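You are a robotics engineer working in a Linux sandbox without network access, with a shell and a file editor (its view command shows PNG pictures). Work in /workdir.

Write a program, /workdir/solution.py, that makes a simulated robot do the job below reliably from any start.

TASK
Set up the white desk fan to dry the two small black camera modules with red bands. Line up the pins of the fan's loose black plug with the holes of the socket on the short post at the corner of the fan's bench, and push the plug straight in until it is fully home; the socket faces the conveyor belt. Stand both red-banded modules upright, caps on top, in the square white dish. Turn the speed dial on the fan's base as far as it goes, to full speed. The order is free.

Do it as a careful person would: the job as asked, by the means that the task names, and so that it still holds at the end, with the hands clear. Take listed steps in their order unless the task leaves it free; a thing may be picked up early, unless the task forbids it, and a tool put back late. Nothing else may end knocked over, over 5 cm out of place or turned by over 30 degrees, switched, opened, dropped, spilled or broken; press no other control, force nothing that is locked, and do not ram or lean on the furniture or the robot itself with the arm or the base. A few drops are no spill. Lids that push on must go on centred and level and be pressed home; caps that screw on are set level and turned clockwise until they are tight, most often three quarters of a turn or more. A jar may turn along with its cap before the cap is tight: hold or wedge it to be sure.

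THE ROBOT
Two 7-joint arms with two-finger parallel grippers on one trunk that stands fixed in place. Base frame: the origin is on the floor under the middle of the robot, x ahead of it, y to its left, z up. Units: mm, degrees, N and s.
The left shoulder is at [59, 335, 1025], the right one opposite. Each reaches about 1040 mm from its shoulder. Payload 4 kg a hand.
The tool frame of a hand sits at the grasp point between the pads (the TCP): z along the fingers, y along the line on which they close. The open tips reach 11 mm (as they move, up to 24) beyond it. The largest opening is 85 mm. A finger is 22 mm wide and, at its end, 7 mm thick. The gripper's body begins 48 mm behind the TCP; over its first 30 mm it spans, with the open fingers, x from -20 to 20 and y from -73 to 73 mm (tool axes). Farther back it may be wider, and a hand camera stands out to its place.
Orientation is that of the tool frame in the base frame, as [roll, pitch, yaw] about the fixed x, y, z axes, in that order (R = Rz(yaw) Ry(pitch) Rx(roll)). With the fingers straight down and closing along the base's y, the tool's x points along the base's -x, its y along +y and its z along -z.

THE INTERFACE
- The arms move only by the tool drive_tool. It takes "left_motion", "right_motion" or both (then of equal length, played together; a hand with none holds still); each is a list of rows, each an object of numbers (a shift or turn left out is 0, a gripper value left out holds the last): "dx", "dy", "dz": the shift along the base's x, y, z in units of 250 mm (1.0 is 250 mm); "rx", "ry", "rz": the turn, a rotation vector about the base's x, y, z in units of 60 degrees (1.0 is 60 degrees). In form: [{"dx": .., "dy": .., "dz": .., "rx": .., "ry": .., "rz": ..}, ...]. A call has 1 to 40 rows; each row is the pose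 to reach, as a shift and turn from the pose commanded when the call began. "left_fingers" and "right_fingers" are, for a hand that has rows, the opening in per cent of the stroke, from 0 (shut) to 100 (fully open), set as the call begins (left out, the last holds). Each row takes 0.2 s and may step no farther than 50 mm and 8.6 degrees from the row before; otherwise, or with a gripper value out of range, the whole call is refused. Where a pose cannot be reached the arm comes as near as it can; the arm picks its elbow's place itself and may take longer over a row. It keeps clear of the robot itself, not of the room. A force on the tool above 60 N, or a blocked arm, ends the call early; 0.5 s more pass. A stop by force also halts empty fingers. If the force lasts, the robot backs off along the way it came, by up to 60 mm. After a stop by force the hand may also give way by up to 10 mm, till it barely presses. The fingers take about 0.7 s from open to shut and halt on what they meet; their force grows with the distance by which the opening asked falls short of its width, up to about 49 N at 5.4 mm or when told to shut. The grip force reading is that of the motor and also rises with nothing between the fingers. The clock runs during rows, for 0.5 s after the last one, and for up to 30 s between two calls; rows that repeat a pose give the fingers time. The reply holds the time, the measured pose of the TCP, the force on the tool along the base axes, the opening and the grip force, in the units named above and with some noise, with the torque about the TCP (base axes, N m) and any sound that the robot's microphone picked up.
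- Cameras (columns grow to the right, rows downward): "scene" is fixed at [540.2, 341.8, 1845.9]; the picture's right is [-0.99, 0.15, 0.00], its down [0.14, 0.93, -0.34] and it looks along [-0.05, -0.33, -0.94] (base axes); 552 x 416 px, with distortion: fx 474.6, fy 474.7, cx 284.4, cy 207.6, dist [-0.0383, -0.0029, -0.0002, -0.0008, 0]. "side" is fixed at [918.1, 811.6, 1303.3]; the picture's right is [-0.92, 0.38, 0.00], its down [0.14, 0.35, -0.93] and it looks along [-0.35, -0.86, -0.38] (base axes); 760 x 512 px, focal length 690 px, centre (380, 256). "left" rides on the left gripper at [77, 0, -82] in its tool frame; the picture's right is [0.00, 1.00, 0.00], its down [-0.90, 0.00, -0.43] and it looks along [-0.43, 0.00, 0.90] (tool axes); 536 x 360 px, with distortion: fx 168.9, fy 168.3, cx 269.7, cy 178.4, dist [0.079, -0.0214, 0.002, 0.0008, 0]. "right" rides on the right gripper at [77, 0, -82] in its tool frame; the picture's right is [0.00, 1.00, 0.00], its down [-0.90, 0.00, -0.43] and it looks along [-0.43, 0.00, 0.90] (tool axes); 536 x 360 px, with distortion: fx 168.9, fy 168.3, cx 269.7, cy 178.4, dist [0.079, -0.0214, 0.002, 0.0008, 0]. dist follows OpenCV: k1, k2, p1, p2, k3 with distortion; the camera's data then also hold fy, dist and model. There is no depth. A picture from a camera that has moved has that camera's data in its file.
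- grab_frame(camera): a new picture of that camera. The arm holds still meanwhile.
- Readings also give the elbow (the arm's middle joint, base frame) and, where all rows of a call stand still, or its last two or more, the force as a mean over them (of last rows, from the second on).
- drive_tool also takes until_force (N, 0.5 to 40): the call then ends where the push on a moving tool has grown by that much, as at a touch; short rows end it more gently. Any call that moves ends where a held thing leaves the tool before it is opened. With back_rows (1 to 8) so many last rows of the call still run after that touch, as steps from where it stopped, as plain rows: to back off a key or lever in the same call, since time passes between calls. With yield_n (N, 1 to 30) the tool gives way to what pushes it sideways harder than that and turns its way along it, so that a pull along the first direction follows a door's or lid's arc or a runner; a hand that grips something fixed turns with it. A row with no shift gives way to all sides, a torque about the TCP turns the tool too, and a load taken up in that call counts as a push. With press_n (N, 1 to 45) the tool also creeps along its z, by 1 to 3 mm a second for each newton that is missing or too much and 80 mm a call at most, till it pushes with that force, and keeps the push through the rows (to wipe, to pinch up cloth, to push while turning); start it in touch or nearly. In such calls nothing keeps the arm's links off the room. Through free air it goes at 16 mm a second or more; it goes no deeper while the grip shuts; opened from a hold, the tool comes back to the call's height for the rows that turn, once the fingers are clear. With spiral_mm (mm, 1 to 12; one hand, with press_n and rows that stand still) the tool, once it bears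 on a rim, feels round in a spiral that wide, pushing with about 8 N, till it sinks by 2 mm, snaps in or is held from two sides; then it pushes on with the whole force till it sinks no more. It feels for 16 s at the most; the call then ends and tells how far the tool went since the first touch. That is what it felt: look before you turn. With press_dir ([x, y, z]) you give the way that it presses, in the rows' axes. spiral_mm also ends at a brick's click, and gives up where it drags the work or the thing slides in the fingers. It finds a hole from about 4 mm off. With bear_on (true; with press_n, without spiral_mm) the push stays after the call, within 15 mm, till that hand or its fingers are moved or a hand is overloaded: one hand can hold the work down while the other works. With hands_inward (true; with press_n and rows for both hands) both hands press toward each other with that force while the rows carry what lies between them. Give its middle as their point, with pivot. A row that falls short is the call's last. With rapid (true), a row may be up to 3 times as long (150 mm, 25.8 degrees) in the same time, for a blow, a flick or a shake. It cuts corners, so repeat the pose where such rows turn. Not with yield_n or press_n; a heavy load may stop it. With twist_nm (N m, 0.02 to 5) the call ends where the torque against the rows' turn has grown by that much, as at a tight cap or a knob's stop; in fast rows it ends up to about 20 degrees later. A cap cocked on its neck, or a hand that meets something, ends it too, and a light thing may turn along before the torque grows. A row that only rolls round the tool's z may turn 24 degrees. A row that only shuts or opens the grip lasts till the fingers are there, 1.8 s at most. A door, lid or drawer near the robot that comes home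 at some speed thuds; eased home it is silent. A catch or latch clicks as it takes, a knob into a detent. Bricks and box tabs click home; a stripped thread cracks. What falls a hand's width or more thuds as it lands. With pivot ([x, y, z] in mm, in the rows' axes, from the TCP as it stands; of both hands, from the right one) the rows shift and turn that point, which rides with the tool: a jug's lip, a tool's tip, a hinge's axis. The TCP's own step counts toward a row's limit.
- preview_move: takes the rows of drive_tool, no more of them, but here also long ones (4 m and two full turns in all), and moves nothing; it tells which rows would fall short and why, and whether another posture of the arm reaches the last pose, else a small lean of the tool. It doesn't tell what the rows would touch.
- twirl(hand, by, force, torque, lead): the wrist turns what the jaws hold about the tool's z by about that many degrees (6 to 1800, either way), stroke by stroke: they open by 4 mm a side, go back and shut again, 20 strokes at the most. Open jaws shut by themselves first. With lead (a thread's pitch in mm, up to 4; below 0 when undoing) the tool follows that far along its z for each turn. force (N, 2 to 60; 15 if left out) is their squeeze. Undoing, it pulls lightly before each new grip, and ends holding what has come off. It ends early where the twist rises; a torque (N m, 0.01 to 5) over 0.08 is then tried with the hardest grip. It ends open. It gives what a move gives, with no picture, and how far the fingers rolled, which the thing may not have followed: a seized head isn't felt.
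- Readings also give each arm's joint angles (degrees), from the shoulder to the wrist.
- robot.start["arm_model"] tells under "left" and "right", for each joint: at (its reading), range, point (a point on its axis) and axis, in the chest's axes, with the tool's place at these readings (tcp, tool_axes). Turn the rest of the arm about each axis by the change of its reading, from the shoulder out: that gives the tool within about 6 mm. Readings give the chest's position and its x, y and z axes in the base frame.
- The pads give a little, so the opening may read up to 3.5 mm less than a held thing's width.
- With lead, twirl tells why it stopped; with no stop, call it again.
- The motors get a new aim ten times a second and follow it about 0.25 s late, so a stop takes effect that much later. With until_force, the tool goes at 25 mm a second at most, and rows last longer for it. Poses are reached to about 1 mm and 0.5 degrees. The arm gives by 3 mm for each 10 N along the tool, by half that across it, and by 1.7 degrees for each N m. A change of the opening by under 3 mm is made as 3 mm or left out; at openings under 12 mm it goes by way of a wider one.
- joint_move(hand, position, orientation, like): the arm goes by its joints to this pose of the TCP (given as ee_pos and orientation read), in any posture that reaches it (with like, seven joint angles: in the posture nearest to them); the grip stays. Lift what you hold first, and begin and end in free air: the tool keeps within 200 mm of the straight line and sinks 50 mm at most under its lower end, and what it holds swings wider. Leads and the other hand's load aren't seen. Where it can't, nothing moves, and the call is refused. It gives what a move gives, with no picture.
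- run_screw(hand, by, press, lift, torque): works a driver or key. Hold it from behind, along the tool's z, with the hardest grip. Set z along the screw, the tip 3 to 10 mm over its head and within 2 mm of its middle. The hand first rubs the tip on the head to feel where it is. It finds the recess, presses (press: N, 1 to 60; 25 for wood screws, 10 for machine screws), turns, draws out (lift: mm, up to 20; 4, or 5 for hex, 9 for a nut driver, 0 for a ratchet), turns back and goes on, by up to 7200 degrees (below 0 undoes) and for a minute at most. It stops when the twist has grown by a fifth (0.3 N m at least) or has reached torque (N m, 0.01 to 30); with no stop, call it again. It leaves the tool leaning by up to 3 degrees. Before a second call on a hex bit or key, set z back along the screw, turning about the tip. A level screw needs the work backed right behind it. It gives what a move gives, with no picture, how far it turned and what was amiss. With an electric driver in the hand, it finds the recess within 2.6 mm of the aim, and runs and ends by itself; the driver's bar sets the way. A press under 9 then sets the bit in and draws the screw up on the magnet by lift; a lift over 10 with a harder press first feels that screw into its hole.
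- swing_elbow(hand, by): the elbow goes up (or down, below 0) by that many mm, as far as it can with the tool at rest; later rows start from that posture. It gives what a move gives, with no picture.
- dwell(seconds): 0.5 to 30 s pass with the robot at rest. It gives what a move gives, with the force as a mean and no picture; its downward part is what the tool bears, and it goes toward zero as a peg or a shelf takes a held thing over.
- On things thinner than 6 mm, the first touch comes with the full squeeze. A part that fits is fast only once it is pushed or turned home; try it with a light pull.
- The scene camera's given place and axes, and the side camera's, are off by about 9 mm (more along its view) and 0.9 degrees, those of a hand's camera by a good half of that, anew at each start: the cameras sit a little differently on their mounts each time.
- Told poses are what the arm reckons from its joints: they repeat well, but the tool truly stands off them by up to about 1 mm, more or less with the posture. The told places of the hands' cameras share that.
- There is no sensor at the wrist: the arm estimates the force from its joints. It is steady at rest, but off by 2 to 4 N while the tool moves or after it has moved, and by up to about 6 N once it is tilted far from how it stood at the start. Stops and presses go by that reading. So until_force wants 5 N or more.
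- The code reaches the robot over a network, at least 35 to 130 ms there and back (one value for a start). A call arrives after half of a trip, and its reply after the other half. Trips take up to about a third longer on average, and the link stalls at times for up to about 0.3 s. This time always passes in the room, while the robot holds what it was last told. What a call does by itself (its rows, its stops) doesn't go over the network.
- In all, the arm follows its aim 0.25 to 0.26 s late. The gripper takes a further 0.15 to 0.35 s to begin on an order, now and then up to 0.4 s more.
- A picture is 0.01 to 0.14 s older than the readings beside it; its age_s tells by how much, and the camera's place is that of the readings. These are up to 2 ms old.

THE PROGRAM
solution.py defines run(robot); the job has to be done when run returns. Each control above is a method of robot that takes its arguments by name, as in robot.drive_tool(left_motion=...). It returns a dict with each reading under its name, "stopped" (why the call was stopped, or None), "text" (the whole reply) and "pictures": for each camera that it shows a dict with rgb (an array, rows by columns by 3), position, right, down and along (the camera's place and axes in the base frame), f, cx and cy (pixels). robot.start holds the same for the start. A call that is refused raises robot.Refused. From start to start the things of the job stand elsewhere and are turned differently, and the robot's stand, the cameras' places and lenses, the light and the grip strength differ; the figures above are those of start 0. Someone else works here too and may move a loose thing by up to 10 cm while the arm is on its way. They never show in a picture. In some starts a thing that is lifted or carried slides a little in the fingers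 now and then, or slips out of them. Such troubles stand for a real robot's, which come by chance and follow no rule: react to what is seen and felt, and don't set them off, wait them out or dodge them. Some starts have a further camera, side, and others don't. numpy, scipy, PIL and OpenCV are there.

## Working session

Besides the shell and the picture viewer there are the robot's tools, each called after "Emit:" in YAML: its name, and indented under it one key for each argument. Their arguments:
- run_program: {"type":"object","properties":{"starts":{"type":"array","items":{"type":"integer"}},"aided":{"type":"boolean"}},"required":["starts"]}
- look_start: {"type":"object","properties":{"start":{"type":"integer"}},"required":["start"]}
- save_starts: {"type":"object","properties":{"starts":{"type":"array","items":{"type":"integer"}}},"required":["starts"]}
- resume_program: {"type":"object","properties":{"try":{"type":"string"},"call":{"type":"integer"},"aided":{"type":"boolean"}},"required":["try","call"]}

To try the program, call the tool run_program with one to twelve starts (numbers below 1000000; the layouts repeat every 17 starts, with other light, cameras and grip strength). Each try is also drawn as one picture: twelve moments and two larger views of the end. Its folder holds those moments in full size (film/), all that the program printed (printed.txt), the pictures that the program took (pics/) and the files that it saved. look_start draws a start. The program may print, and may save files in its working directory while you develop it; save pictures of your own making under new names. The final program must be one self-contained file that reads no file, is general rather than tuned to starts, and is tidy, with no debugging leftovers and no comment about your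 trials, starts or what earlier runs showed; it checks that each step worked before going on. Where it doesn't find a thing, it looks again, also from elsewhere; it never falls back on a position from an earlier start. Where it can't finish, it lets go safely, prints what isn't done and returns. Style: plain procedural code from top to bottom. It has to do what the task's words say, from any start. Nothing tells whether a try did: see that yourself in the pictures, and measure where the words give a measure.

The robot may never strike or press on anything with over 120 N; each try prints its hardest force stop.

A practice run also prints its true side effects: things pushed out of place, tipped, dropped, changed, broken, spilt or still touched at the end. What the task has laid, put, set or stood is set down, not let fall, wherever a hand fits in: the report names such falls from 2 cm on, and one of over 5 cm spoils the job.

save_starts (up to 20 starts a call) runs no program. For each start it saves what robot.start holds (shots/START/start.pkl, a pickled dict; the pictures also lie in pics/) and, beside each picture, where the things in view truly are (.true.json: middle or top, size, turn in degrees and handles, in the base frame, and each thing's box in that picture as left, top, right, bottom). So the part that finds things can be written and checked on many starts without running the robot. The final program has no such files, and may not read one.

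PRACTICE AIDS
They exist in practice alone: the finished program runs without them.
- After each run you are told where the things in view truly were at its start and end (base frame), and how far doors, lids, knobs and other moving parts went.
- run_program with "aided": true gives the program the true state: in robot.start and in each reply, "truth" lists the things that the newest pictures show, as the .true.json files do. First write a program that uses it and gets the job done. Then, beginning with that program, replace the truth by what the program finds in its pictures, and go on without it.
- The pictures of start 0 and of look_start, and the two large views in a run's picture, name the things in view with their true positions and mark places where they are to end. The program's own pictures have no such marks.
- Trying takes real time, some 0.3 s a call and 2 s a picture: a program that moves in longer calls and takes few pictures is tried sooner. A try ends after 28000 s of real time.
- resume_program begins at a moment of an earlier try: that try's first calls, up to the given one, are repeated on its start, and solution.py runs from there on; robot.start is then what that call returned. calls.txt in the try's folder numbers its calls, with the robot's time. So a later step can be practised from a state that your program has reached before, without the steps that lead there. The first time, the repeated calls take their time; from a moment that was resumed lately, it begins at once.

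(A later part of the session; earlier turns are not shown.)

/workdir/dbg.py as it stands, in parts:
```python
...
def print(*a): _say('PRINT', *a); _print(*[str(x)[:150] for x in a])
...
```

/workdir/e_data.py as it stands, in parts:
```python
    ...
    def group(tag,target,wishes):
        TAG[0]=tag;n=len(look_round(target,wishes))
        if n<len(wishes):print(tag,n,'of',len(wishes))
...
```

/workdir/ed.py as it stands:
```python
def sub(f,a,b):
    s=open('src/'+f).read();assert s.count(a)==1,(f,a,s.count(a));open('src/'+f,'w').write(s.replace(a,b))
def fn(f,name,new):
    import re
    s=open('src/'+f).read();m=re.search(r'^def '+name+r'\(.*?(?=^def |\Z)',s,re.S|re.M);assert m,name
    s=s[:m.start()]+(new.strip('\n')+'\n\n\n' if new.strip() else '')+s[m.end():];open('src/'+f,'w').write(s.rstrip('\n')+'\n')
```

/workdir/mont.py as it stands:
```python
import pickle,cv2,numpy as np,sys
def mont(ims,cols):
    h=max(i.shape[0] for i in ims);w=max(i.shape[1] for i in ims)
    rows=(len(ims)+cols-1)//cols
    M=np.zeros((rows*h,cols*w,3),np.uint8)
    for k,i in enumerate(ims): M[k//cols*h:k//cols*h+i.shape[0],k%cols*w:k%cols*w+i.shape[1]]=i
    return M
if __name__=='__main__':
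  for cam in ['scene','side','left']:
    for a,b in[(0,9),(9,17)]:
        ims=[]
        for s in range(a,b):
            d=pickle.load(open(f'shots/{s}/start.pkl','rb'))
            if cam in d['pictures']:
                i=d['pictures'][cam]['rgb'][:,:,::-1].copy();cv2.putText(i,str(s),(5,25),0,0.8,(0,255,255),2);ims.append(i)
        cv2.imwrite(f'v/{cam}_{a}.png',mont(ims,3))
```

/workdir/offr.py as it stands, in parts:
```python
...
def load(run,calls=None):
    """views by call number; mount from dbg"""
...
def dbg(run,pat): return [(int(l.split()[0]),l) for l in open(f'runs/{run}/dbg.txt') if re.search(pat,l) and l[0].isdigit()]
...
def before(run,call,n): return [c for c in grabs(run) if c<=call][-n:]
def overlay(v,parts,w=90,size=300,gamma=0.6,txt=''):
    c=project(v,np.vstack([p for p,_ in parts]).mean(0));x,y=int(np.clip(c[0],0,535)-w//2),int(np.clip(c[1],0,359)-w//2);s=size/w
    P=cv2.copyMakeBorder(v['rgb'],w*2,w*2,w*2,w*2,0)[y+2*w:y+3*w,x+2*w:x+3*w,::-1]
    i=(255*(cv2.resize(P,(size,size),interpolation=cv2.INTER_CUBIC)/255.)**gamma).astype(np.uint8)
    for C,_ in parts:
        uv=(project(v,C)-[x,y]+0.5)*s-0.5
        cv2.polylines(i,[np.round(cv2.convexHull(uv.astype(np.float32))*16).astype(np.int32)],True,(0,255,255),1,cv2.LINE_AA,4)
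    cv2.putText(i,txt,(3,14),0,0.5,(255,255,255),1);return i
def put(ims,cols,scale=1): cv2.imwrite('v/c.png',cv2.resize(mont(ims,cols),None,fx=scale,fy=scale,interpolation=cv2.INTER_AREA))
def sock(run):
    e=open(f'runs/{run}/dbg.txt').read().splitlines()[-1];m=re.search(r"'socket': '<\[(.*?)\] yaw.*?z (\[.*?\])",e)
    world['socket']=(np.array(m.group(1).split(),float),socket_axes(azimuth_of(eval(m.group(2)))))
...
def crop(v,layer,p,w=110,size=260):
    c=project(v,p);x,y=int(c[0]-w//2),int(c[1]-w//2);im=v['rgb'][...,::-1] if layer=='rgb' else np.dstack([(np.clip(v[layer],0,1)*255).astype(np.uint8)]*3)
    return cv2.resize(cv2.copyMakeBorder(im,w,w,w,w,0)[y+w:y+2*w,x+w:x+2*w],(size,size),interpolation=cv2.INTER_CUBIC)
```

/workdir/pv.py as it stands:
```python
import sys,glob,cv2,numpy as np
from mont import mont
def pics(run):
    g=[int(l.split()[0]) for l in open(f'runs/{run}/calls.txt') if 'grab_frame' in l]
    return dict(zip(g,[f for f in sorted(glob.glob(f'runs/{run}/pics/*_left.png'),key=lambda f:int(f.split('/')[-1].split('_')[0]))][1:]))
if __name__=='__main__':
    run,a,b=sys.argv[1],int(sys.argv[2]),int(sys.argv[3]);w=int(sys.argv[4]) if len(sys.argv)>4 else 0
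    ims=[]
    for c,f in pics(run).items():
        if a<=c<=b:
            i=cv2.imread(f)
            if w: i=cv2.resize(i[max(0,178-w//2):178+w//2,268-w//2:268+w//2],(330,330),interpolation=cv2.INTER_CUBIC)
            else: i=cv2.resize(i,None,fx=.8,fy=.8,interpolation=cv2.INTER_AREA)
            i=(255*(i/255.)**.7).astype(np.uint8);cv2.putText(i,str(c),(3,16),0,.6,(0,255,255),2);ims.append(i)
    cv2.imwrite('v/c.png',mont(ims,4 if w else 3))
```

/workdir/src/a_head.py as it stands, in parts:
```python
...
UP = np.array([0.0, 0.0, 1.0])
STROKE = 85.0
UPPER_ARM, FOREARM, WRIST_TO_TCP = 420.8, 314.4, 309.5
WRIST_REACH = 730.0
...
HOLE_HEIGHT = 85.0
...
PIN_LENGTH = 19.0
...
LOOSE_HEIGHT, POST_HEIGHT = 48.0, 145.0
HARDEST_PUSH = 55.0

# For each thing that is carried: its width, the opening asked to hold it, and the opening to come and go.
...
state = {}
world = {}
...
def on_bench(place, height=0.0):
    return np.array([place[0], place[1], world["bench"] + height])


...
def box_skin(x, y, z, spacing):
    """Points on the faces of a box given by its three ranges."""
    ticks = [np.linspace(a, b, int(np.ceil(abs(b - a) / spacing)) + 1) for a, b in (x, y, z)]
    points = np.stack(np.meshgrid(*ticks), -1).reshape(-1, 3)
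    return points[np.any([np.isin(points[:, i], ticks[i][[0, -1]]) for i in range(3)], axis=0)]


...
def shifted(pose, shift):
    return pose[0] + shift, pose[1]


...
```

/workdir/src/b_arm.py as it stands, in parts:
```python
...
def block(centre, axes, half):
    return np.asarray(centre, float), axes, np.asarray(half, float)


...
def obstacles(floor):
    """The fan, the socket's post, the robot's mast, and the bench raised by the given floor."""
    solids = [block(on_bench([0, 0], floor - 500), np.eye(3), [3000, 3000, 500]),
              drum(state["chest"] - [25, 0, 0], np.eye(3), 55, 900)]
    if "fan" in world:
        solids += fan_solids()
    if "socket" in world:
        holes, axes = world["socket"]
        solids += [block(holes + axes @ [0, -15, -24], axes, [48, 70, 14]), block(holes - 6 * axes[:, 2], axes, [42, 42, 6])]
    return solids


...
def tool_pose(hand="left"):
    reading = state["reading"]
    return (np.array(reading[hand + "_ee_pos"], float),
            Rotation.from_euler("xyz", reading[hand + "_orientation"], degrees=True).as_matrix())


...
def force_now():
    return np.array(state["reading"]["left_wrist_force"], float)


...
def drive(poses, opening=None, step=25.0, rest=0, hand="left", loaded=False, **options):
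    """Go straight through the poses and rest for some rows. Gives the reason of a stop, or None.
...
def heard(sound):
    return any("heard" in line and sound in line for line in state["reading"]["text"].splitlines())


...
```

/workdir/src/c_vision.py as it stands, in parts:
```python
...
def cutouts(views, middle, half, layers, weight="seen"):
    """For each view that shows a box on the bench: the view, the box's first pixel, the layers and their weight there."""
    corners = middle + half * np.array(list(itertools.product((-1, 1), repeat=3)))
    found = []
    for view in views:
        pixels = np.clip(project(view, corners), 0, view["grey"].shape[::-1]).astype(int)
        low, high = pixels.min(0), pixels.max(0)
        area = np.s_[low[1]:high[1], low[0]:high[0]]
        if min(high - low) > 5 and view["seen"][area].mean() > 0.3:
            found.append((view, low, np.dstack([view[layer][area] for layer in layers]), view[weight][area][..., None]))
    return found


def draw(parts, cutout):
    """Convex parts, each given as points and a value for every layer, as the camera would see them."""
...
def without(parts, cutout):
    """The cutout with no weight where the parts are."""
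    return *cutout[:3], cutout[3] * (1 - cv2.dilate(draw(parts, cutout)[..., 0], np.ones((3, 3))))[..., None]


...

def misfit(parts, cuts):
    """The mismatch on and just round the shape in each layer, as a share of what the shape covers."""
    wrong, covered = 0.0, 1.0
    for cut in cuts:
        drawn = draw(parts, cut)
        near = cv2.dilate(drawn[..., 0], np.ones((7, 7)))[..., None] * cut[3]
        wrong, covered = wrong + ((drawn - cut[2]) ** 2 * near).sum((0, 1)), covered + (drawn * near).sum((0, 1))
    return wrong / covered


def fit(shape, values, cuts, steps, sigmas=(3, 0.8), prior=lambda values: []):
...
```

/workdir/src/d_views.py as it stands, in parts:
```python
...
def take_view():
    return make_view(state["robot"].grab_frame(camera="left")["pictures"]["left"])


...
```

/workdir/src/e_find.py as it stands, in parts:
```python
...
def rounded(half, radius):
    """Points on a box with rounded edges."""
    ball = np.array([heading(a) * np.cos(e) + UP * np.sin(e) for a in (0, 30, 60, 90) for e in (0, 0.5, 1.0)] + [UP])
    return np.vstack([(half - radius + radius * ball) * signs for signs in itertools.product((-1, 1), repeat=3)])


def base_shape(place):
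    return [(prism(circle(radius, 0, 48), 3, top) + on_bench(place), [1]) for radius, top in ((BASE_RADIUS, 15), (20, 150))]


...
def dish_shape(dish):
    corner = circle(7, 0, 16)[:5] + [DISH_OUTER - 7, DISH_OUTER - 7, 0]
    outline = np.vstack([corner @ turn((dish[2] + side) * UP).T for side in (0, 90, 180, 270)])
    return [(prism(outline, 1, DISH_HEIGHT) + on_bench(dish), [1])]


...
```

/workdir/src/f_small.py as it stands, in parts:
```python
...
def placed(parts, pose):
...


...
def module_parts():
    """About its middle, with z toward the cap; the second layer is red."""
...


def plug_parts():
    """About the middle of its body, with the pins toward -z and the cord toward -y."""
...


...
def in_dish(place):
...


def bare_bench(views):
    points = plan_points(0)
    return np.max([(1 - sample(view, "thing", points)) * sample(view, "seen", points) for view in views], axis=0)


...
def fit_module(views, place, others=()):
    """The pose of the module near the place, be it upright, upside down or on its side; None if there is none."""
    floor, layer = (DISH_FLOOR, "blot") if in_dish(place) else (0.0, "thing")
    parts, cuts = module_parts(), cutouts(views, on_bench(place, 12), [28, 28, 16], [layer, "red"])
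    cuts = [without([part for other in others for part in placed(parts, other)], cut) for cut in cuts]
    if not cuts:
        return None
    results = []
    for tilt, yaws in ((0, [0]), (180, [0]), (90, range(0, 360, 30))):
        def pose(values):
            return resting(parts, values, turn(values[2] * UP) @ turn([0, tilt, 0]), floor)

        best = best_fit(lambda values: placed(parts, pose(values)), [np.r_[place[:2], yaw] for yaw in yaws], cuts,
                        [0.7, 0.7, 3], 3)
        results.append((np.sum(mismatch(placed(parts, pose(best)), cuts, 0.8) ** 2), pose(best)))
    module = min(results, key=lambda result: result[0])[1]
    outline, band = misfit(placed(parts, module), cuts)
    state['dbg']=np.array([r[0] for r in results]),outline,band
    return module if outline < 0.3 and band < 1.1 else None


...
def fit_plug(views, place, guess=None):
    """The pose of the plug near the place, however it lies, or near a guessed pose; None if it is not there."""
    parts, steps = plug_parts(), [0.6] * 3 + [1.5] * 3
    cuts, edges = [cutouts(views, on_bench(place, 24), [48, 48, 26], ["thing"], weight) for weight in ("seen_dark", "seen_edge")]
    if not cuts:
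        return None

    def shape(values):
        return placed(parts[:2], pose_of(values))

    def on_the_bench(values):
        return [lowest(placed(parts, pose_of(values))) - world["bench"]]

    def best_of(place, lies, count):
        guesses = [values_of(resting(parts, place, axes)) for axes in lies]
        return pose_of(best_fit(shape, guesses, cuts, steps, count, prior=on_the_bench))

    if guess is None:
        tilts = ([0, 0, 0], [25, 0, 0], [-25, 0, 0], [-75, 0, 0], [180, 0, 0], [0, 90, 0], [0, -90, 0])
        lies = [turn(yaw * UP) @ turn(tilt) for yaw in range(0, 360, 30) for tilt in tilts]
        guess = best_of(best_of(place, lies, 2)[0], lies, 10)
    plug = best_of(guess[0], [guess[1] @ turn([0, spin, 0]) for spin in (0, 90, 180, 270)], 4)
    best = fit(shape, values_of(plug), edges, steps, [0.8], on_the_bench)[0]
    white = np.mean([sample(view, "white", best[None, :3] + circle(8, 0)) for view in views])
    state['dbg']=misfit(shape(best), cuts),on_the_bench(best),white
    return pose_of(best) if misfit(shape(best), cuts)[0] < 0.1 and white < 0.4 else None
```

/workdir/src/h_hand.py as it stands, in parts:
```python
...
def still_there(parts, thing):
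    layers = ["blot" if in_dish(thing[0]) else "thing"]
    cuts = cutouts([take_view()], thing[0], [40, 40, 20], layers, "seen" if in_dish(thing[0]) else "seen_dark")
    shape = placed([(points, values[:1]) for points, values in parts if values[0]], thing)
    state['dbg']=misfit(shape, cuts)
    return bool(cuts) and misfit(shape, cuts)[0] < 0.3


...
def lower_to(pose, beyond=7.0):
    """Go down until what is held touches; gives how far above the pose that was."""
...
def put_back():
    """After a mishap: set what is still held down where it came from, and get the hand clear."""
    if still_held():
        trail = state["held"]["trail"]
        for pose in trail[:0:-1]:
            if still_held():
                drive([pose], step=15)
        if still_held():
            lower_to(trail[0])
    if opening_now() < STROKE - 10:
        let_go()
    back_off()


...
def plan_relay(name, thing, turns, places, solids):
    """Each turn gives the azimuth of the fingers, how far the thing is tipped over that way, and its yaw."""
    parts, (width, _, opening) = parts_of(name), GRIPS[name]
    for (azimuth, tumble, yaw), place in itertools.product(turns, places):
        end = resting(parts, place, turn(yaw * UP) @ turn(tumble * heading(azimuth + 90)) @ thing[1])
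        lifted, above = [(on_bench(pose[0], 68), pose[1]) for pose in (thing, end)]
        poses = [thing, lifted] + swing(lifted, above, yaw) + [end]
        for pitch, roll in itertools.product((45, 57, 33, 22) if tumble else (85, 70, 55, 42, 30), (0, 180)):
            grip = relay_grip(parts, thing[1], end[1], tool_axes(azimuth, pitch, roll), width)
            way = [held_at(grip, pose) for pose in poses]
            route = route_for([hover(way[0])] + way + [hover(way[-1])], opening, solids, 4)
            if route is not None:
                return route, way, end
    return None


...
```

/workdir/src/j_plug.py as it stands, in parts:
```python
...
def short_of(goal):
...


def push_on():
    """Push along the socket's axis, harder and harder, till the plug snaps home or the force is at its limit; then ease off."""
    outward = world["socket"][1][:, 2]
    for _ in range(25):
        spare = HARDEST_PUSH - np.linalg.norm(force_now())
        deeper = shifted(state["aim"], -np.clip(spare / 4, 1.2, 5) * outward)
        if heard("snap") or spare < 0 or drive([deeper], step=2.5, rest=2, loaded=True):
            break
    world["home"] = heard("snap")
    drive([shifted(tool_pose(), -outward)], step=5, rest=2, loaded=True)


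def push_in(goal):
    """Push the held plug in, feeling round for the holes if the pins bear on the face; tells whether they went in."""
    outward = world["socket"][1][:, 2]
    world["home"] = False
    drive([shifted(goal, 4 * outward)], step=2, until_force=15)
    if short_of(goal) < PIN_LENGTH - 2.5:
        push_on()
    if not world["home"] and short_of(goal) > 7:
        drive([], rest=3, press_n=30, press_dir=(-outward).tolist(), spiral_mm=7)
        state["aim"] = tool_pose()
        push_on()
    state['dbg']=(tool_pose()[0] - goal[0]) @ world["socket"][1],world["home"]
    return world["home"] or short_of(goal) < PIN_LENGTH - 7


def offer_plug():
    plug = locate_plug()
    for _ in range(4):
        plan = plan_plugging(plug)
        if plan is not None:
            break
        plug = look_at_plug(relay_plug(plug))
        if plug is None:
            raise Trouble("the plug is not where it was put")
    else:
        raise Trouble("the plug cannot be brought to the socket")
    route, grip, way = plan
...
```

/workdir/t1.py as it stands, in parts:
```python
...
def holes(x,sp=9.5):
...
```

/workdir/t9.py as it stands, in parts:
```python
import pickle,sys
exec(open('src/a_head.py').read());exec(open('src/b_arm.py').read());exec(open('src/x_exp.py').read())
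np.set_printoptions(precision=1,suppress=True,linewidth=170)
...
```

View /workdir/v/c.png

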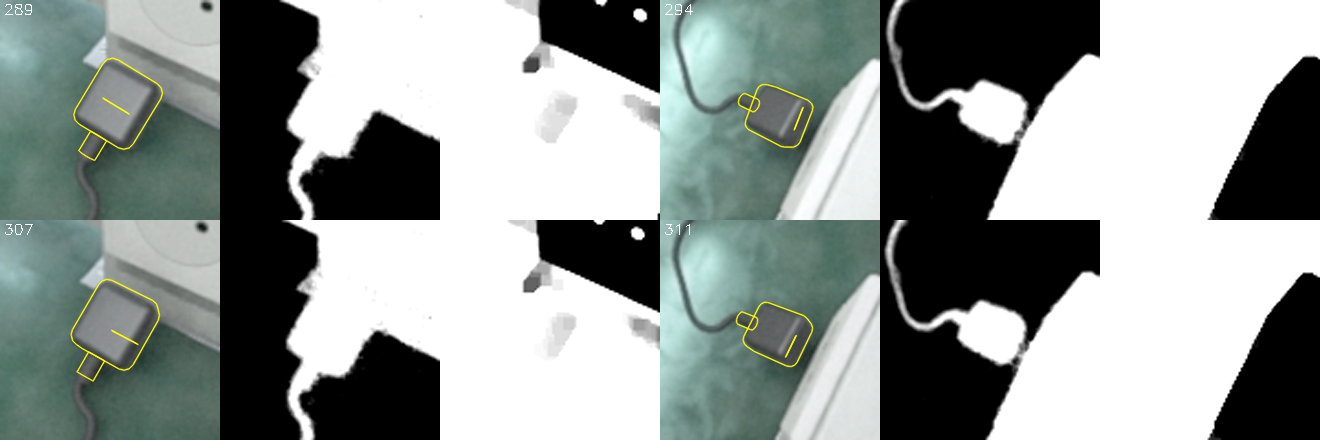

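```bash
cd /workdir && python - <<'EOF'
from ed import *
fn('c_vision.py','misfit','''def misfit(parts, cuts):
    """The mismatch on and just round the shape in each layer, as a share of what the shape covers; 1 if it is mostly hidden."""
    wrong, covered, whole = 0.0, 1.0, 5.0
    for cut in cuts:
        drawn = draw(parts, cut)
        near = cv2.dilate(drawn[..., 0], np.ones((7, 7)))[..., None] * cut[3]
        wrong, covered = wrong + ((drawn - cut[2]) ** 2 * near).sum((0, 1)), covered + (drawn * near).sum((0, 1))
        whole += drawn[..., 0].sum()
    return np.maximum(wrong / covered, covered[0] < 0.25 * whole)
''')
sub('c_vision.py','''    return *cutout[:3], cutout[3] * (1 - cv2.dilate(draw(parts, cutout)[..., 0], np.ones((3, 3))))[..., None]
''','''    return (*cutout[:3], cutout[3] * (1 - cv2.dilate(draw(parts, cutout)[..., 0], np.ones((3, 3))))[..., None])
''')
sub('f_small.py','def bare_bench(','''def cutouts_round(views, middle, half, layers, weight="seen", others=()):
    """Cutouts that leave out the socket's post, the fan's base, the dish unless they look into it, and other modules."""
    boxes = [((-48, 48), (-HOLE_HEIGHT, 55), (-38, -10)), ((-42, 42), (-42, 42), (-12, 0)), ((-62, 62), (-HOLE_HEIGHT, -82), (-45, -5))]
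    parts = placed([(box_skin(*box, 200), [1]) for box in boxes], world["socket"]) + base_shape(world["fan"])[:1]
    parts += [part for other in others for part in placed(module_parts(), other)]
    if "dish" in world and not in_dish(middle):
        parts += dish_shape(world["dish"])
    return [without(parts, cut) for cut in cutouts(views, middle, half, layers, weight)]


def bare_bench(''')
sub('f_small.py','''    parts, cuts = module_parts(), cutouts(views, on_bench(place, 12), [28, 28, 16], [layer, "red"])
    cuts = [without([part for other in others for part in placed(parts, other)], cut) for cut in cuts]
''','''    parts, cuts = module_parts(), cutouts_round(views, on_bench(place, 12), [28, 28, 16], [layer, "red"], others=others)
''')
sub('f_small.py','[cutouts(views, on_bench(place, 24), [48, 48, 26], ["thing"], weight) for weight in ("seen_dark", "seen_edge")]','''[cutouts_round(views, on_bench(place, 24), [48, 48, 26], ["thing"], weight)
                   for weight in ("seen_dark", "seen_edge")]''')
sub('h_hand.py','cuts = cutouts([take_view()]','cuts = cutouts_round([take_view()]')
EOF
cat > q6.py <<'EOF'
from offr import *
import offr
run='019_start38';ims=[]
for c in (294,311):
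    calls=before(run,c,2);V=load(run,calls);sock(run);world.update(fan=np.array([608.5,-155]),fan_azimuth=20)
    P=fit_plug([V[k] for k in calls],np.array([398,27.]));print(P,state['dbg'])
    boxes = [((-48, 48), (-HOLE_HEIGHT, 55), (-38, -10)), ((-42, 42), (-42, 42), (-12, 0)), ((-62, 62), (-HOLE_HEIGHT, -82), (-45, -5))]
    parts = placed([(box_skin(*box, 200), [1]) for box in boxes], world["socket"])
    for k in calls: ims+=[overlay(V[k],placed(plug_parts(),P),100,220,txt=str(k)),overlay(V[k],parts,200,220)]
V=load(run,[12,14,16,18,20,22,24])
ims+=[overlay(v,parts,220,220) for v in list(V.values())[-4:]]
put(ims,6)
EOF
python q6.py
```

```text
(array([391.71,  15.87, 787.37]), array([[-0.69, -0.64,  0.34],
       [ 0.72, -0.59,  0.36],
       [-0.02,  0.49,  0.87]])) (array([0.05], dtype=float32), [np.float64(-0.20433678787424014)], np.float32(0.07287481))
(array([391.25,  15.55, 788.2 ]), array([[-0.7 , -0.65,  0.3 ],
       [ 0.72, -0.62,  0.31],
       [-0.02,  0.43,  0.9 ]])) (array([0.05], dtype=float32), [np.float64(-0.3461965735850754)], np.float32(0.059670616))
```

View /workdir/v/c.png

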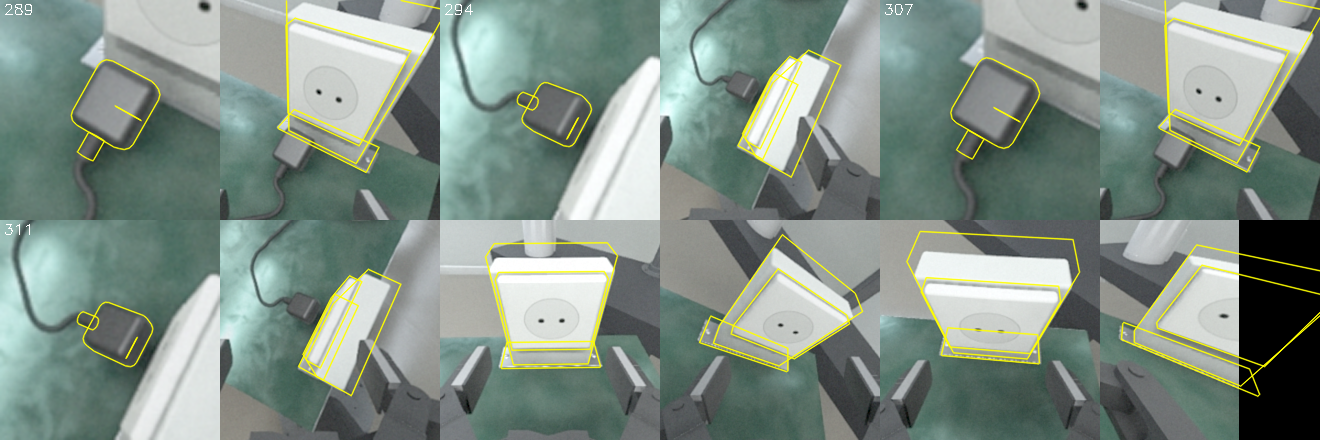

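```bash
cd /workdir && python - <<'EOF'
from ed import *
sub('a_head.py','HARDEST_PUSH = 55.0\n','''FIRM_PUSH, HARDEST_PUSH = 29.0, 55.0

# The socket's post, plate and foot: the middle and half size of each, in the socket's axes from between its holes.
POST = np.array([[(0, -15, -24), (48, 70, 14)], [(0, 0, -6), (42, 42, 6)], [(0, -84, -25), (62, 2, 20)]], float)
''')
sub('b_arm.py','''[block(holes + axes @ [0, -15, -24], axes, [48, 70, 14]), block(holes - 6 * axes[:, 2], axes, [42, 42, 6])]''','''[block(holes + axes @ middle, axes, half) for middle, half in POST]''')
sub('f_small.py','''    boxes = [((-48, 48), (-HOLE_HEIGHT, 55), (-38, -10)), ((-42, 42), (-42, 42), (-12, 0)), ((-62, 62), (-HOLE_HEIGHT, -82), (-45, -5))]
    parts = placed([(box_skin(*box, 200), [1]) for box in boxes], world["socket"]) + base_shape(world["fan"])[:1]
''','''    parts = placed([(box[0] + box[1] * CORNERS, [1]) for box in POST], world["socket"]) + base_shape(world["fan"])[:1]
''')
sub('c_vision.py','''    corners = middle + half * np.array(list(itertools.product((-1, 1), repeat=3)))
''','''    corners = middle + half * CORNERS
''')
sub('e_find.py','for signs in itertools.product((-1, 1), repeat=3)]','for signs in CORNERS]')
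sub('a_head.py','STROKE = 85.0\n','CORNERS = np.array(list(itertools.product((-1, 1), repeat=3)))\nSTROKE = 85.0\n')
fn('j_plug.py','push_on','''def push_on(goal, force):
    """Push along the socket's axis, harder and harder, till the plug snaps home or the force or the goal is passed."""
    outward = world["socket"][1][:, 2]
    for _ in range(25):
        spare = force - np.linalg.norm(force_now())
        if heard("snap") or spare < 0 or short_of(goal) < -3:
            break
        if drive([shifted(state["aim"], -np.clip(spare / 4, 1.2, 5) * outward)], step=2.5, rest=2, loaded=True):
            break
    world["home"] = heard("snap")


def ease_off():
    drive([shifted(tool_pose(), -world["socket"][1][:, 2])], step=5, rest=2, loaded=True)
''')
fn('j_plug.py','push_in','''def push_in(goal):
    """Push the held plug in, feeling round for the holes if the pins bear on the face; tells whether they went in.

    That is judged under a push that is too light to make the plug slide in the fingers.
    """
    def pins_in():
        return world["home"] or short_of(goal) < PIN_LENGTH - 6

    outward = world["socket"][1][:, 2]
    world["home"] = False
    drive([shifted(goal, 4 * outward)], step=2, until_force=15)
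    if short_of(goal) < PIN_LENGTH - 2.5:
        push_on(goal, FIRM_PUSH)
    if not pins_in():
        ease_off()
        drive([], rest=3, press_n=FIRM_PUSH, press_dir=(-outward).tolist(), spiral_mm=7)
        state["aim"] = tool_pose()
        push_on(goal, FIRM_PUSH)
    entered = pins_in()
    d=short_of(goal)
    if entered:
        push_on(goal, HARDEST_PUSH)
    ease_off()
    state['dbg']=d,(tool_pose()[0] - goal[0]) @ world["socket"][1],world["home"]
    return entered
''')
sub('j_plug.py','''        push_on()
        world["home"] |= abs(short_of(goal)) < 1.2
''','''        push_on(goal, HARDEST_PUSH)
        ease_off()
        world["home"] |= abs(short_of(goal)) < 1.2
''')
sub('h_hand.py','''        lifted, above = [(on_bench(pose[0], 68), pose[1]) for pose in (thing, end)]
''','''        lifted, above = (on_bench(0.85 * thing[0] + 0.15 * end[0], 68), thing[1]), (on_bench(end[0], 68), end[1])
''')
sub('h_hand.py','lower_to(trail[0])','lower_to(trail[0], 12)')
EOF
sed -i 's/^    d=short_of(goal)$/    state["dbg0"]=short_of(goal)/; s/state\[.dbg.\]=d,(/state['"'dbg'"']=state["dbg0"],(/' src/j_plug.py; grep -n dbg src/j_plug.py; bash build.sh dbg.py; grep -v -E "calibrate|fit_knob|fit_fan|fit_dish|module" runs/019_start12/dbg.txt runs/019_start14/dbg.txt -h | cut -c1-200 | grep -v -E "lower_to|STOP|click"
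```

```text
104:    state["dbg0"]=short_of(goal)
108:    state['dbg']=state["dbg0"],(tool_pose()[0] - goal[0]) @ world["socket"][1],world["home"]
140:    state['dbg']=np.median(body),np.percentile(plate, 65)
160:    state['dbg']=short_of(goal),world["home"]
27 t=46 locate_dial 4.276662203871567 
55 t=111 plan_move_to_dish True 
60 t=123 still_there True [0.07]
62 t=130 pick_up False 
75 t=156 plan_move_to_dish True 
77 t=161 still_there True [0.09]
79 t=168 pick_up False 
101 t=212 plug_places [[431. -21.]] 
107 t=226 fit_plug <[430.1 -15.  791.3] yaw -194 z [0.11, 0.22, 0.97]> (([0.04]), [(0.10313930786776382)], (0.2391448))
115 t=243 fit_plug <[430.1 -15.1 790.9] yaw -194 z [0.08, 0.25, 0.97]> (([0.04]), [(0.04199445196536544)], (0.19134164))
115 t=243 yaw_to_socket -29.931942143325415 
115 t=243 plan_plugging False 
115 t=243 yaw_to_socket -29.931942143325415 
115 t=243 plan_relay True 
120 t=261 still_there True [0.04]
122 t=267 pick_up False 
131 t=285 relay [446.  114.  790.7] 
141 t=311 fit_plug <[440.8 125.3 791. ] yaw 30 z [-0.03, 0.06, 1.0]> (([0.03]), [(-0.7490296380458403)], (0.11449014))
146 t=318 fit_plug <[440.7 125.4 791.2] yaw 30 z [-0.02, 0.05, 1.0]> (([0.04]), [(-0.5757142463363607)], (0.32119095))
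146 t=318 yaw_to_socket 105.35385633484876 
146 t=318 plan_plugging True 
149 t=326 still_there True [0.03]
151 t=332 pick_up False 
153 t=335 PRINT plug_in: the plug slipped out of the fingers
165 t=356 plug_places [[410. 102.]] 
172 t=371 fit_plug <[409.1 108.1 791.6] yaw 40 z [0.04, -0.05, 1.0]> (([0.03]), [(-0.1345467783597769)], (0.0))
176 t=378 fit_plug <[408.9 107.9 791.1] yaw 40 z [0.06, -0.02, 1.0]> (([0.03]), [(-0.8674491850701997)], (0.10487312))
176 t=378 yaw_to_socket 95.47216818793132 
176 t=378 plan_plugging True 
182 t=394 still_there True [0.04]
184 t=400 pick_up False 
199 t=424 drive_tool   ['heard: snap'] [380.4  26.9 851.3] [22.3 39.2  3.1] 35.9
200 t=428 push_in True (([ 0.04, -0.32, -1.  ]), True)
205 t=436 plug_seen_in_socket True ((0.094069675), (0.7053823))
205 t=436 plug_in None 
213 t=455 locate_dial 7.039311233039371 
247 t=519 locate_dial 117.50994200708703 
247 t=519 turn_dial None 
263 t=550 plug_seen_in_socket True ((0.09717932), (0.72863764))
263 t=550 plug_in None 
265 t=554 PRINT All done.
265 t=554 end {'bench': '760.7379378415426', 'fan': '[ 608.8 -155.3]', 'socket': '<[360.7   6.9 845.7] yaw -90 z [0.7, 0.71, 0.0]>', 'dial': '[ 669.1 -132.1]', 'fan_azimuth': '21.05274260230577', 'dis
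25 t=41 locate_dial 4.631679690338743 
56 t=110 plan_move_to_dish True 
61 t=125 still_there True [0.08]
63 t=131 pick_up False 
77 t=158 plan_move_to_dish True 
79 t=163 still_there True [0.06]
81 t=169 pick_up False 
104 t=213 plug_places [[581. 132.], [362.  72.]] 
110 t=226 fit_plug <[575.4 136.4 791.6] yaw 43 z [-0.01, 0.08, 1.0]> (([0.04]), [(-0.12059391036495981)], (0.0069669336))
117 t=242 fit_plug <[576.6 135.6 791.6] yaw 41 z [-0.11, 0.08, 0.99]> (([0.1]), [(0.16270199288112508)], (0.00681995))
117 t=242 yaw_to_socket 93.54374729962126 
117 t=242 plan_plugging True 
121 t=252 REFUSED joint_move it found no way there; nothing moved
121 t=252 PRINT plug_in: the arm found no way to the plug
131 t=270 plug_places [[581. 132.], [362.  69.]] 
137 t=283 fit_plug <[577.4 133.7 791.5] yaw 39 z [-0.08, 0.1, 0.99]> (([0.04]), [(0.3492734913198774)], (0.0053854836))
142 t=293 fit_plug <[577.5 134.  791.7] yaw 39 z [-0.08, 0.07, 0.99]> (([0.06]), [(0.2308996430924708)], (0.04253981))
142 t=293 yaw_to_socket 96.10367116462271 
142 t=293 plan_plugging True 
149 t=314 still_there True [0.04]
151 t=320 pick_up False 
162 t=339 drive_tool   ['heard: snap'] [415.7  63.1 851.3] [19.3 30.  -1.7] 36.0
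163 t=343 push_in True (([0.29, 0.2 , 0.29]), True)
168 t=350 plug_seen_in_socket True ((0.0878872), (0.6598006))
168 t=350 plug_in None 
176 t=370 locate_dial 4.465209875328149 
210 t=433 locate_dial 122.18177704071547 
210 t=433 turn_dial None 
227 t=466 plug_seen_in_socket True ((0.089803845), (0.6608937))
227 t=466 plug_in None 
229 t=470 PRINT All done.
229 t=470 end {'bench': '760.4178157486461', 'fan': '[ 643.1 -120.7]', 'socket': '<[395.2  41.9 845.4] yaw -90 z [0.71, 0.71, 0.0]>', 'dial': '[703.2 -96.4]', 'fan_azimuth': '22.017793273818864', 'dis
```

```bash
cd /workdir && cat > stats.py <<'EOF'
import re,sys,glob,numpy as np
pat=sys.argv[1]
S={}
for f in sorted(glob.glob(f'runs/{pat}/dbg.txt')):
    for l in open(f):
        w=l.split()
        if len(w)<4: continue
        n=w[2];ok=w[3] not in('None','False')
        if n in('fit_fan','fit_knob','fit_dish','still_there'):
            m=re.search(r'\[([\d.]+)\]\s*$',l)
            if m:S.setdefault((n,ok),[]).append(float(m.group(1)))
        if n=='fit_plug':
            m=re.search(r'\(\(\[([\d.]+)\]\), .*\(([\d.e-]+)\)\)',l)
            if m:S.setdefault((n,ok),[]).append(float(m.group(1)));S.setdefault((n+' white',ok),[]).append(float(m.group(2)))
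        if n=='fit_module':
            m=re.search(r'\(([\d.e-]+)\), \(([\d.e-]+)\)\)',l)
            if m:S.setdefault((n,ok),[]).append(float(m.group(1)));S.setdefault((n+' band',ok),[]).append(float(m.group(2)))
        if n=='locate_dial':S.setdefault((n,float(w[3])>60),[]).append(float(w[3]))
for k,v in sorted(S.items()):
    v=np.sort(v).round(2);print(k,len(v),'med',np.median(v).round(2),'low',v[:5].tolist() if not k[1] or k[0]=='locate_dial' else '','high',v[-5:].tolist() if k[1] or k[0]=='locate_dial' else '')
EOF
python stats.py '01[59]*'
cat > q6.py <<'EOF'
from offr import *
import offr
run='019_start14';ims=[]
calls=before(run,117,4);V=load(run,calls);sock(run);world.update(fan=np.array([643,-121.]),fan_azimuth=20)
P=fit_plug([V[k] for k in calls[:2]],np.array([581,132.]));P=fit_plug([V[k] for k in calls],P[0],P);print(P,state['dbg'])
for k in calls: ims+=[overlay(V[k],placed(plug_parts(),P),100,220,txt=str(k))]+[crop(V[k],l,P[0],100,220) for l in ('thing','seen_dark')]
put(ims,6)
EOF
python q6.py
```

```text
('fit_dish', False) 31 med 0.1 low [0.08, 0.08, 0.08, 0.08, 0.08] high 
('fit_dish', True) 192 med 0.01 low  high [0.02, 0.02, 0.02, 0.03, 0.03]
('fit_fan', False) 8 med 0.28 low [0.26, 0.27, 0.27, 0.28, 0.28] high 
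('fit_fan', True) 70 med 0.05 low  high [0.09, 0.1, 0.1, 0.11, 0.11]
('fit_knob', False) 6 med 0.43 low [0.3, 0.32, 0.4, 0.45, 0.53] high 
('fit_knob', True) 68 med 0.05 low  high [0.15, 0.16, 0.17, 0.17, 0.18]
('fit_module', False) 147 med 0.73 low [0.31, 0.31, 0.32, 0.32, 0.33] high 
('fit_module', True) 172 med 0.08 low  high [0.16, 0.16, 0.16, 0.18, 0.26]
('fit_module band', False) 147 med 2.79 low [0.14, 0.15, 0.38, 0.39, 0.42] high 
('fit_module band', True) 172 med 0.39 low  high [0.63, 0.64, 0.65, 0.65, 0.73]
('fit_plug', False) 24 med 0.14 low [0.03, 0.1, 0.1, 0.12, 0.13] high 
('fit_plug', True) 72 med 0.04 low  high [0.05, 0.06, 0.06, 0.07, 0.1]
('fit_plug white', False) 24 med 0.06 low [0.03, 0.05, 0.05, 0.06, 0.06] high 
('fit_plug white', True) 72 med 0.0 low  high [0.27, 0.27, 0.32, 0.33, 0.35]
('locate_dial', False) 34 med 3.16 low [-16.83, -11.55, -3.35, -1.84, -0.51] high [6.1, 6.75, 7.04, 7.18, 8.01]
('locate_dial', True) 17 med 120.17 low [117.51, 117.86, 118.03, 118.82, 119.23] high [121.14, 121.28, 121.5, 121.67, 122.18]
('still_there', True) 69 med 0.05 low  high [0.1, 0.11, 0.11, 0.11, 0.14]
(array([576.8 , 135.84, 791.57]), array([[ 0.75, -0.65, -0.11],
       [ 0.66,  0.75,  0.06],
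       [ 0.05, -0.12,  0.99]])) (array([0.1], dtype=float32), [np.float64(-0.05528629328432544)], np.float32(0.006546435))
```

View /workdir/v/c.png

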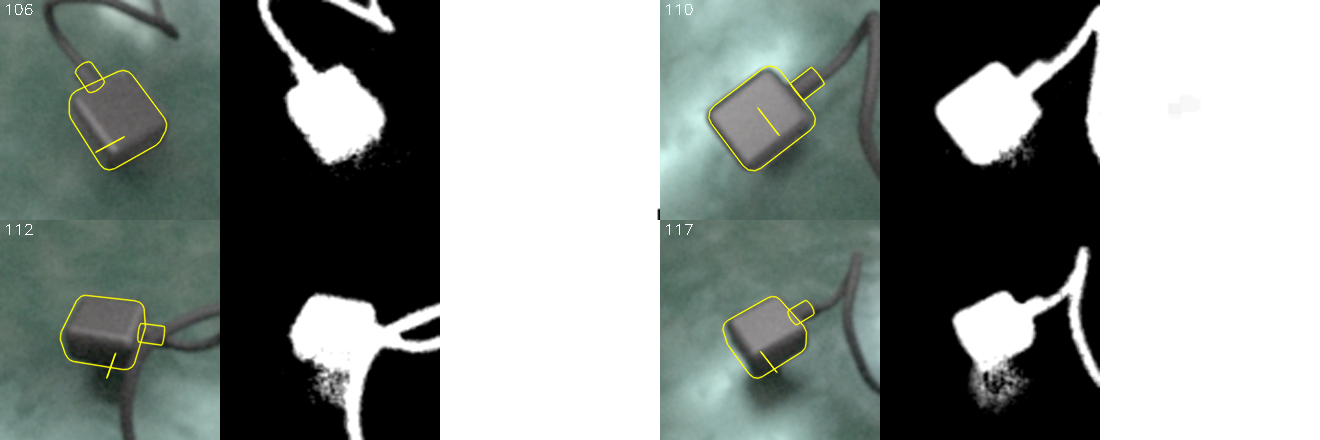

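```bash
cd /workdir && grep -H "fit_fan" runs/014*/dbg.txt | awk '{print $1,$3,$4,$5,$6,$7,$8}' | grep -v -E "\[0\.0[0-9]?\]" | cut -c1-100; grep -H "fit_plug None" runs/015*/dbg.txt runs/014*/dbg.txt | cut -c1-150; grep -H fit_fan runs/01[59]*/dbg.txt | grep -E "0\.(09|1|11)\]" | cut -c1-100;  grep -H fit_knob runs/01[59]*/dbg.txt | grep -E "0\.(1[4-9]|[2-9].?)\]" | cut -c1-100
```

```text
runs/014_start4/dbg.txt:227 t=529 fit_plug None (([0.14]), [(0.01910683443418293)])
runs/014_start4/dbg.txt:261 t=605 fit_plug None (([0.15]), [(-0.0298433034485015)])
runs/014_start4/dbg.txt:267 t=620 fit_plug None (([0.3]), [(0.42341060844762524)])
runs/014_start4/dbg.txt:300 t=691 fit_plug None (([0.16]), [(-0.023732990915050323)])
runs/014_start4/dbg.txt:326 t=750 fit_plug None (([0.14]), [(0.3421930009179732)])
runs/014_start4/dbg.txt:332 t=766 fit_plug None (([0.24]), [(0.06471941743393472)])
runs/014_start4/dbg.txt:338 t=779 fit_plug None (([0.47]), [(0.22727333514683323)])
runs/014_start4/dbg.txt:351 t=811 fit_plug None (([0.42]), [(0.010598556516356439)])
runs/014_start4/dbg.txt:351 t=811 fit_plug None 
runs/014_start4/dbg.txt:351 t=811 fit_plug None 
runs/014_start4/dbg.txt:365 t=844 fit_plug None (([0.32]), [(-0.22988031007605514)])
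runs/014_start4/dbg.txt:371 t=858 fit_plug None (([0.52]), [(-0.19276178533550592)])
runs/014_start4/dbg.txt:377 t=875 fit_plug None (([0.14]), [(0.04444788351736406)])
runs/014_start4/dbg.txt:398 t=916 fit_plug None (([0.15]), [(-0.014959094027403808)])
runs/014_start4/dbg.txt:404 t=930 fit_plug None (([0.37]), [(0.154931856680264)])
runs/014_start4/dbg.txt:410 t=944 fit_plug None (([0.29]), [(-0.15304878335120975)])
runs/014_start4/dbg.txt:423 t=976 fit_plug None (([0.6]), [(0.005789403278413374)])
runs/014_start4/dbg.txt:423 t=976 fit_plug None 
runs/014_start4/dbg.txt:423 t=976 fit_plug None 
runs/014_start4/dbg.txt:437 t=1006 fit_plug None (([0.37]), [(-0.015646836196197)])
runs/014_start4/dbg.txt:443 t=1019 fit_plug None (([0.31]), [(-0.24244616850376133)])
runs/014_start4/dbg.txt:454 t=1042 fit_plug None (([0.16]), [(-0.15208816419192317)])
runs/015_start3/dbg.txt:4 t=7 fit_fan [ 611.7 -169. ] [0.1]
runs/015_start8/dbg.txt:4 t=6 fit_fan [ 606.5 -182.2] [0.11]
runs/019_start3/dbg.txt:4 t=7 fit_fan [ 611.5 -169.3] [0.1]
runs/019_start8/dbg.txt:4 t=6 fit_fan [ 606.9 -182.3] [0.11]
runs/019_start8/dbg.txt:27 t=45 fit_fan [ 610.1 -157.9] [0.09]
runs/015_start10/dbg.txt:185 t=398 fit_knob [ 669.2 -132.    80.4] [0.08]
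runs/015_start13/dbg.txt:180 t=406 fit_knob [703.9 -98.4  20.8] [0.13]
runs/015_start13/dbg.txt:214 t=473 fit_knob [702.9 -98.4  81.3] [0.17]
runs/015_start3/dbg.txt:27 t=46 fit_knob [ 669.  -131.4   36.9] [0.14]
runs/015_start3/dbg.txt:627 t=1344 fit_knob [ 669.1 -130.5   20. ] [0.14]
runs/015_start3/dbg.txt:630 t=1348 fit_knob [ 668.7 -131.6   41.4] [0.14]
runs/015_start3/dbg.txt:661 t=1409 fit_knob None [0.3]
runs/015_start3/dbg.txt:661 t=1409 fit_knob None [0.53]
runs/015_start3/dbg.txt:661 t=1409 fit_knob None [0.45]
runs/015_start3/dbg.txt:665 t=1415 fit_knob [ 669.4 -131.9   79.7] [0.17]
runs/015_start7/dbg.txt:148 t=331 fit_knob [704.8 -98.4  20.6] [0.06]
runs/015_start9/dbg.txt:183 t=388 fit_knob [667.8 -62.3  80.7] [0.08]
runs/019_start3/dbg.txt:27 t=46 fit_knob [ 668.8 -130.9   32. ] [0.15]
runs/019_start3/dbg.txt:153 t=337 fit_knob [ 668.9 -131.5   19.9] [0.18]
runs/019_start3/dbg.txt:187 t=404 fit_knob None [0.32]
runs/019_start3/dbg.txt:187 t=404 fit_knob None [0.53]
runs/019_start3/dbg.txt:187 t=404 fit_knob None [0.4]
runs/019_start3/dbg.txt:191 t=410 fit_knob [ 668.8 -131.4   78.8] [0.16]
runs/019_start38/dbg.txt:549 t=1184 fit_knob [ 669.1 -133.    80.2] [0.09]
runs/019_start8/dbg.txt:155 t=318 fit_knob [ 669.4 -132.3   20.4] [0.06]
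```

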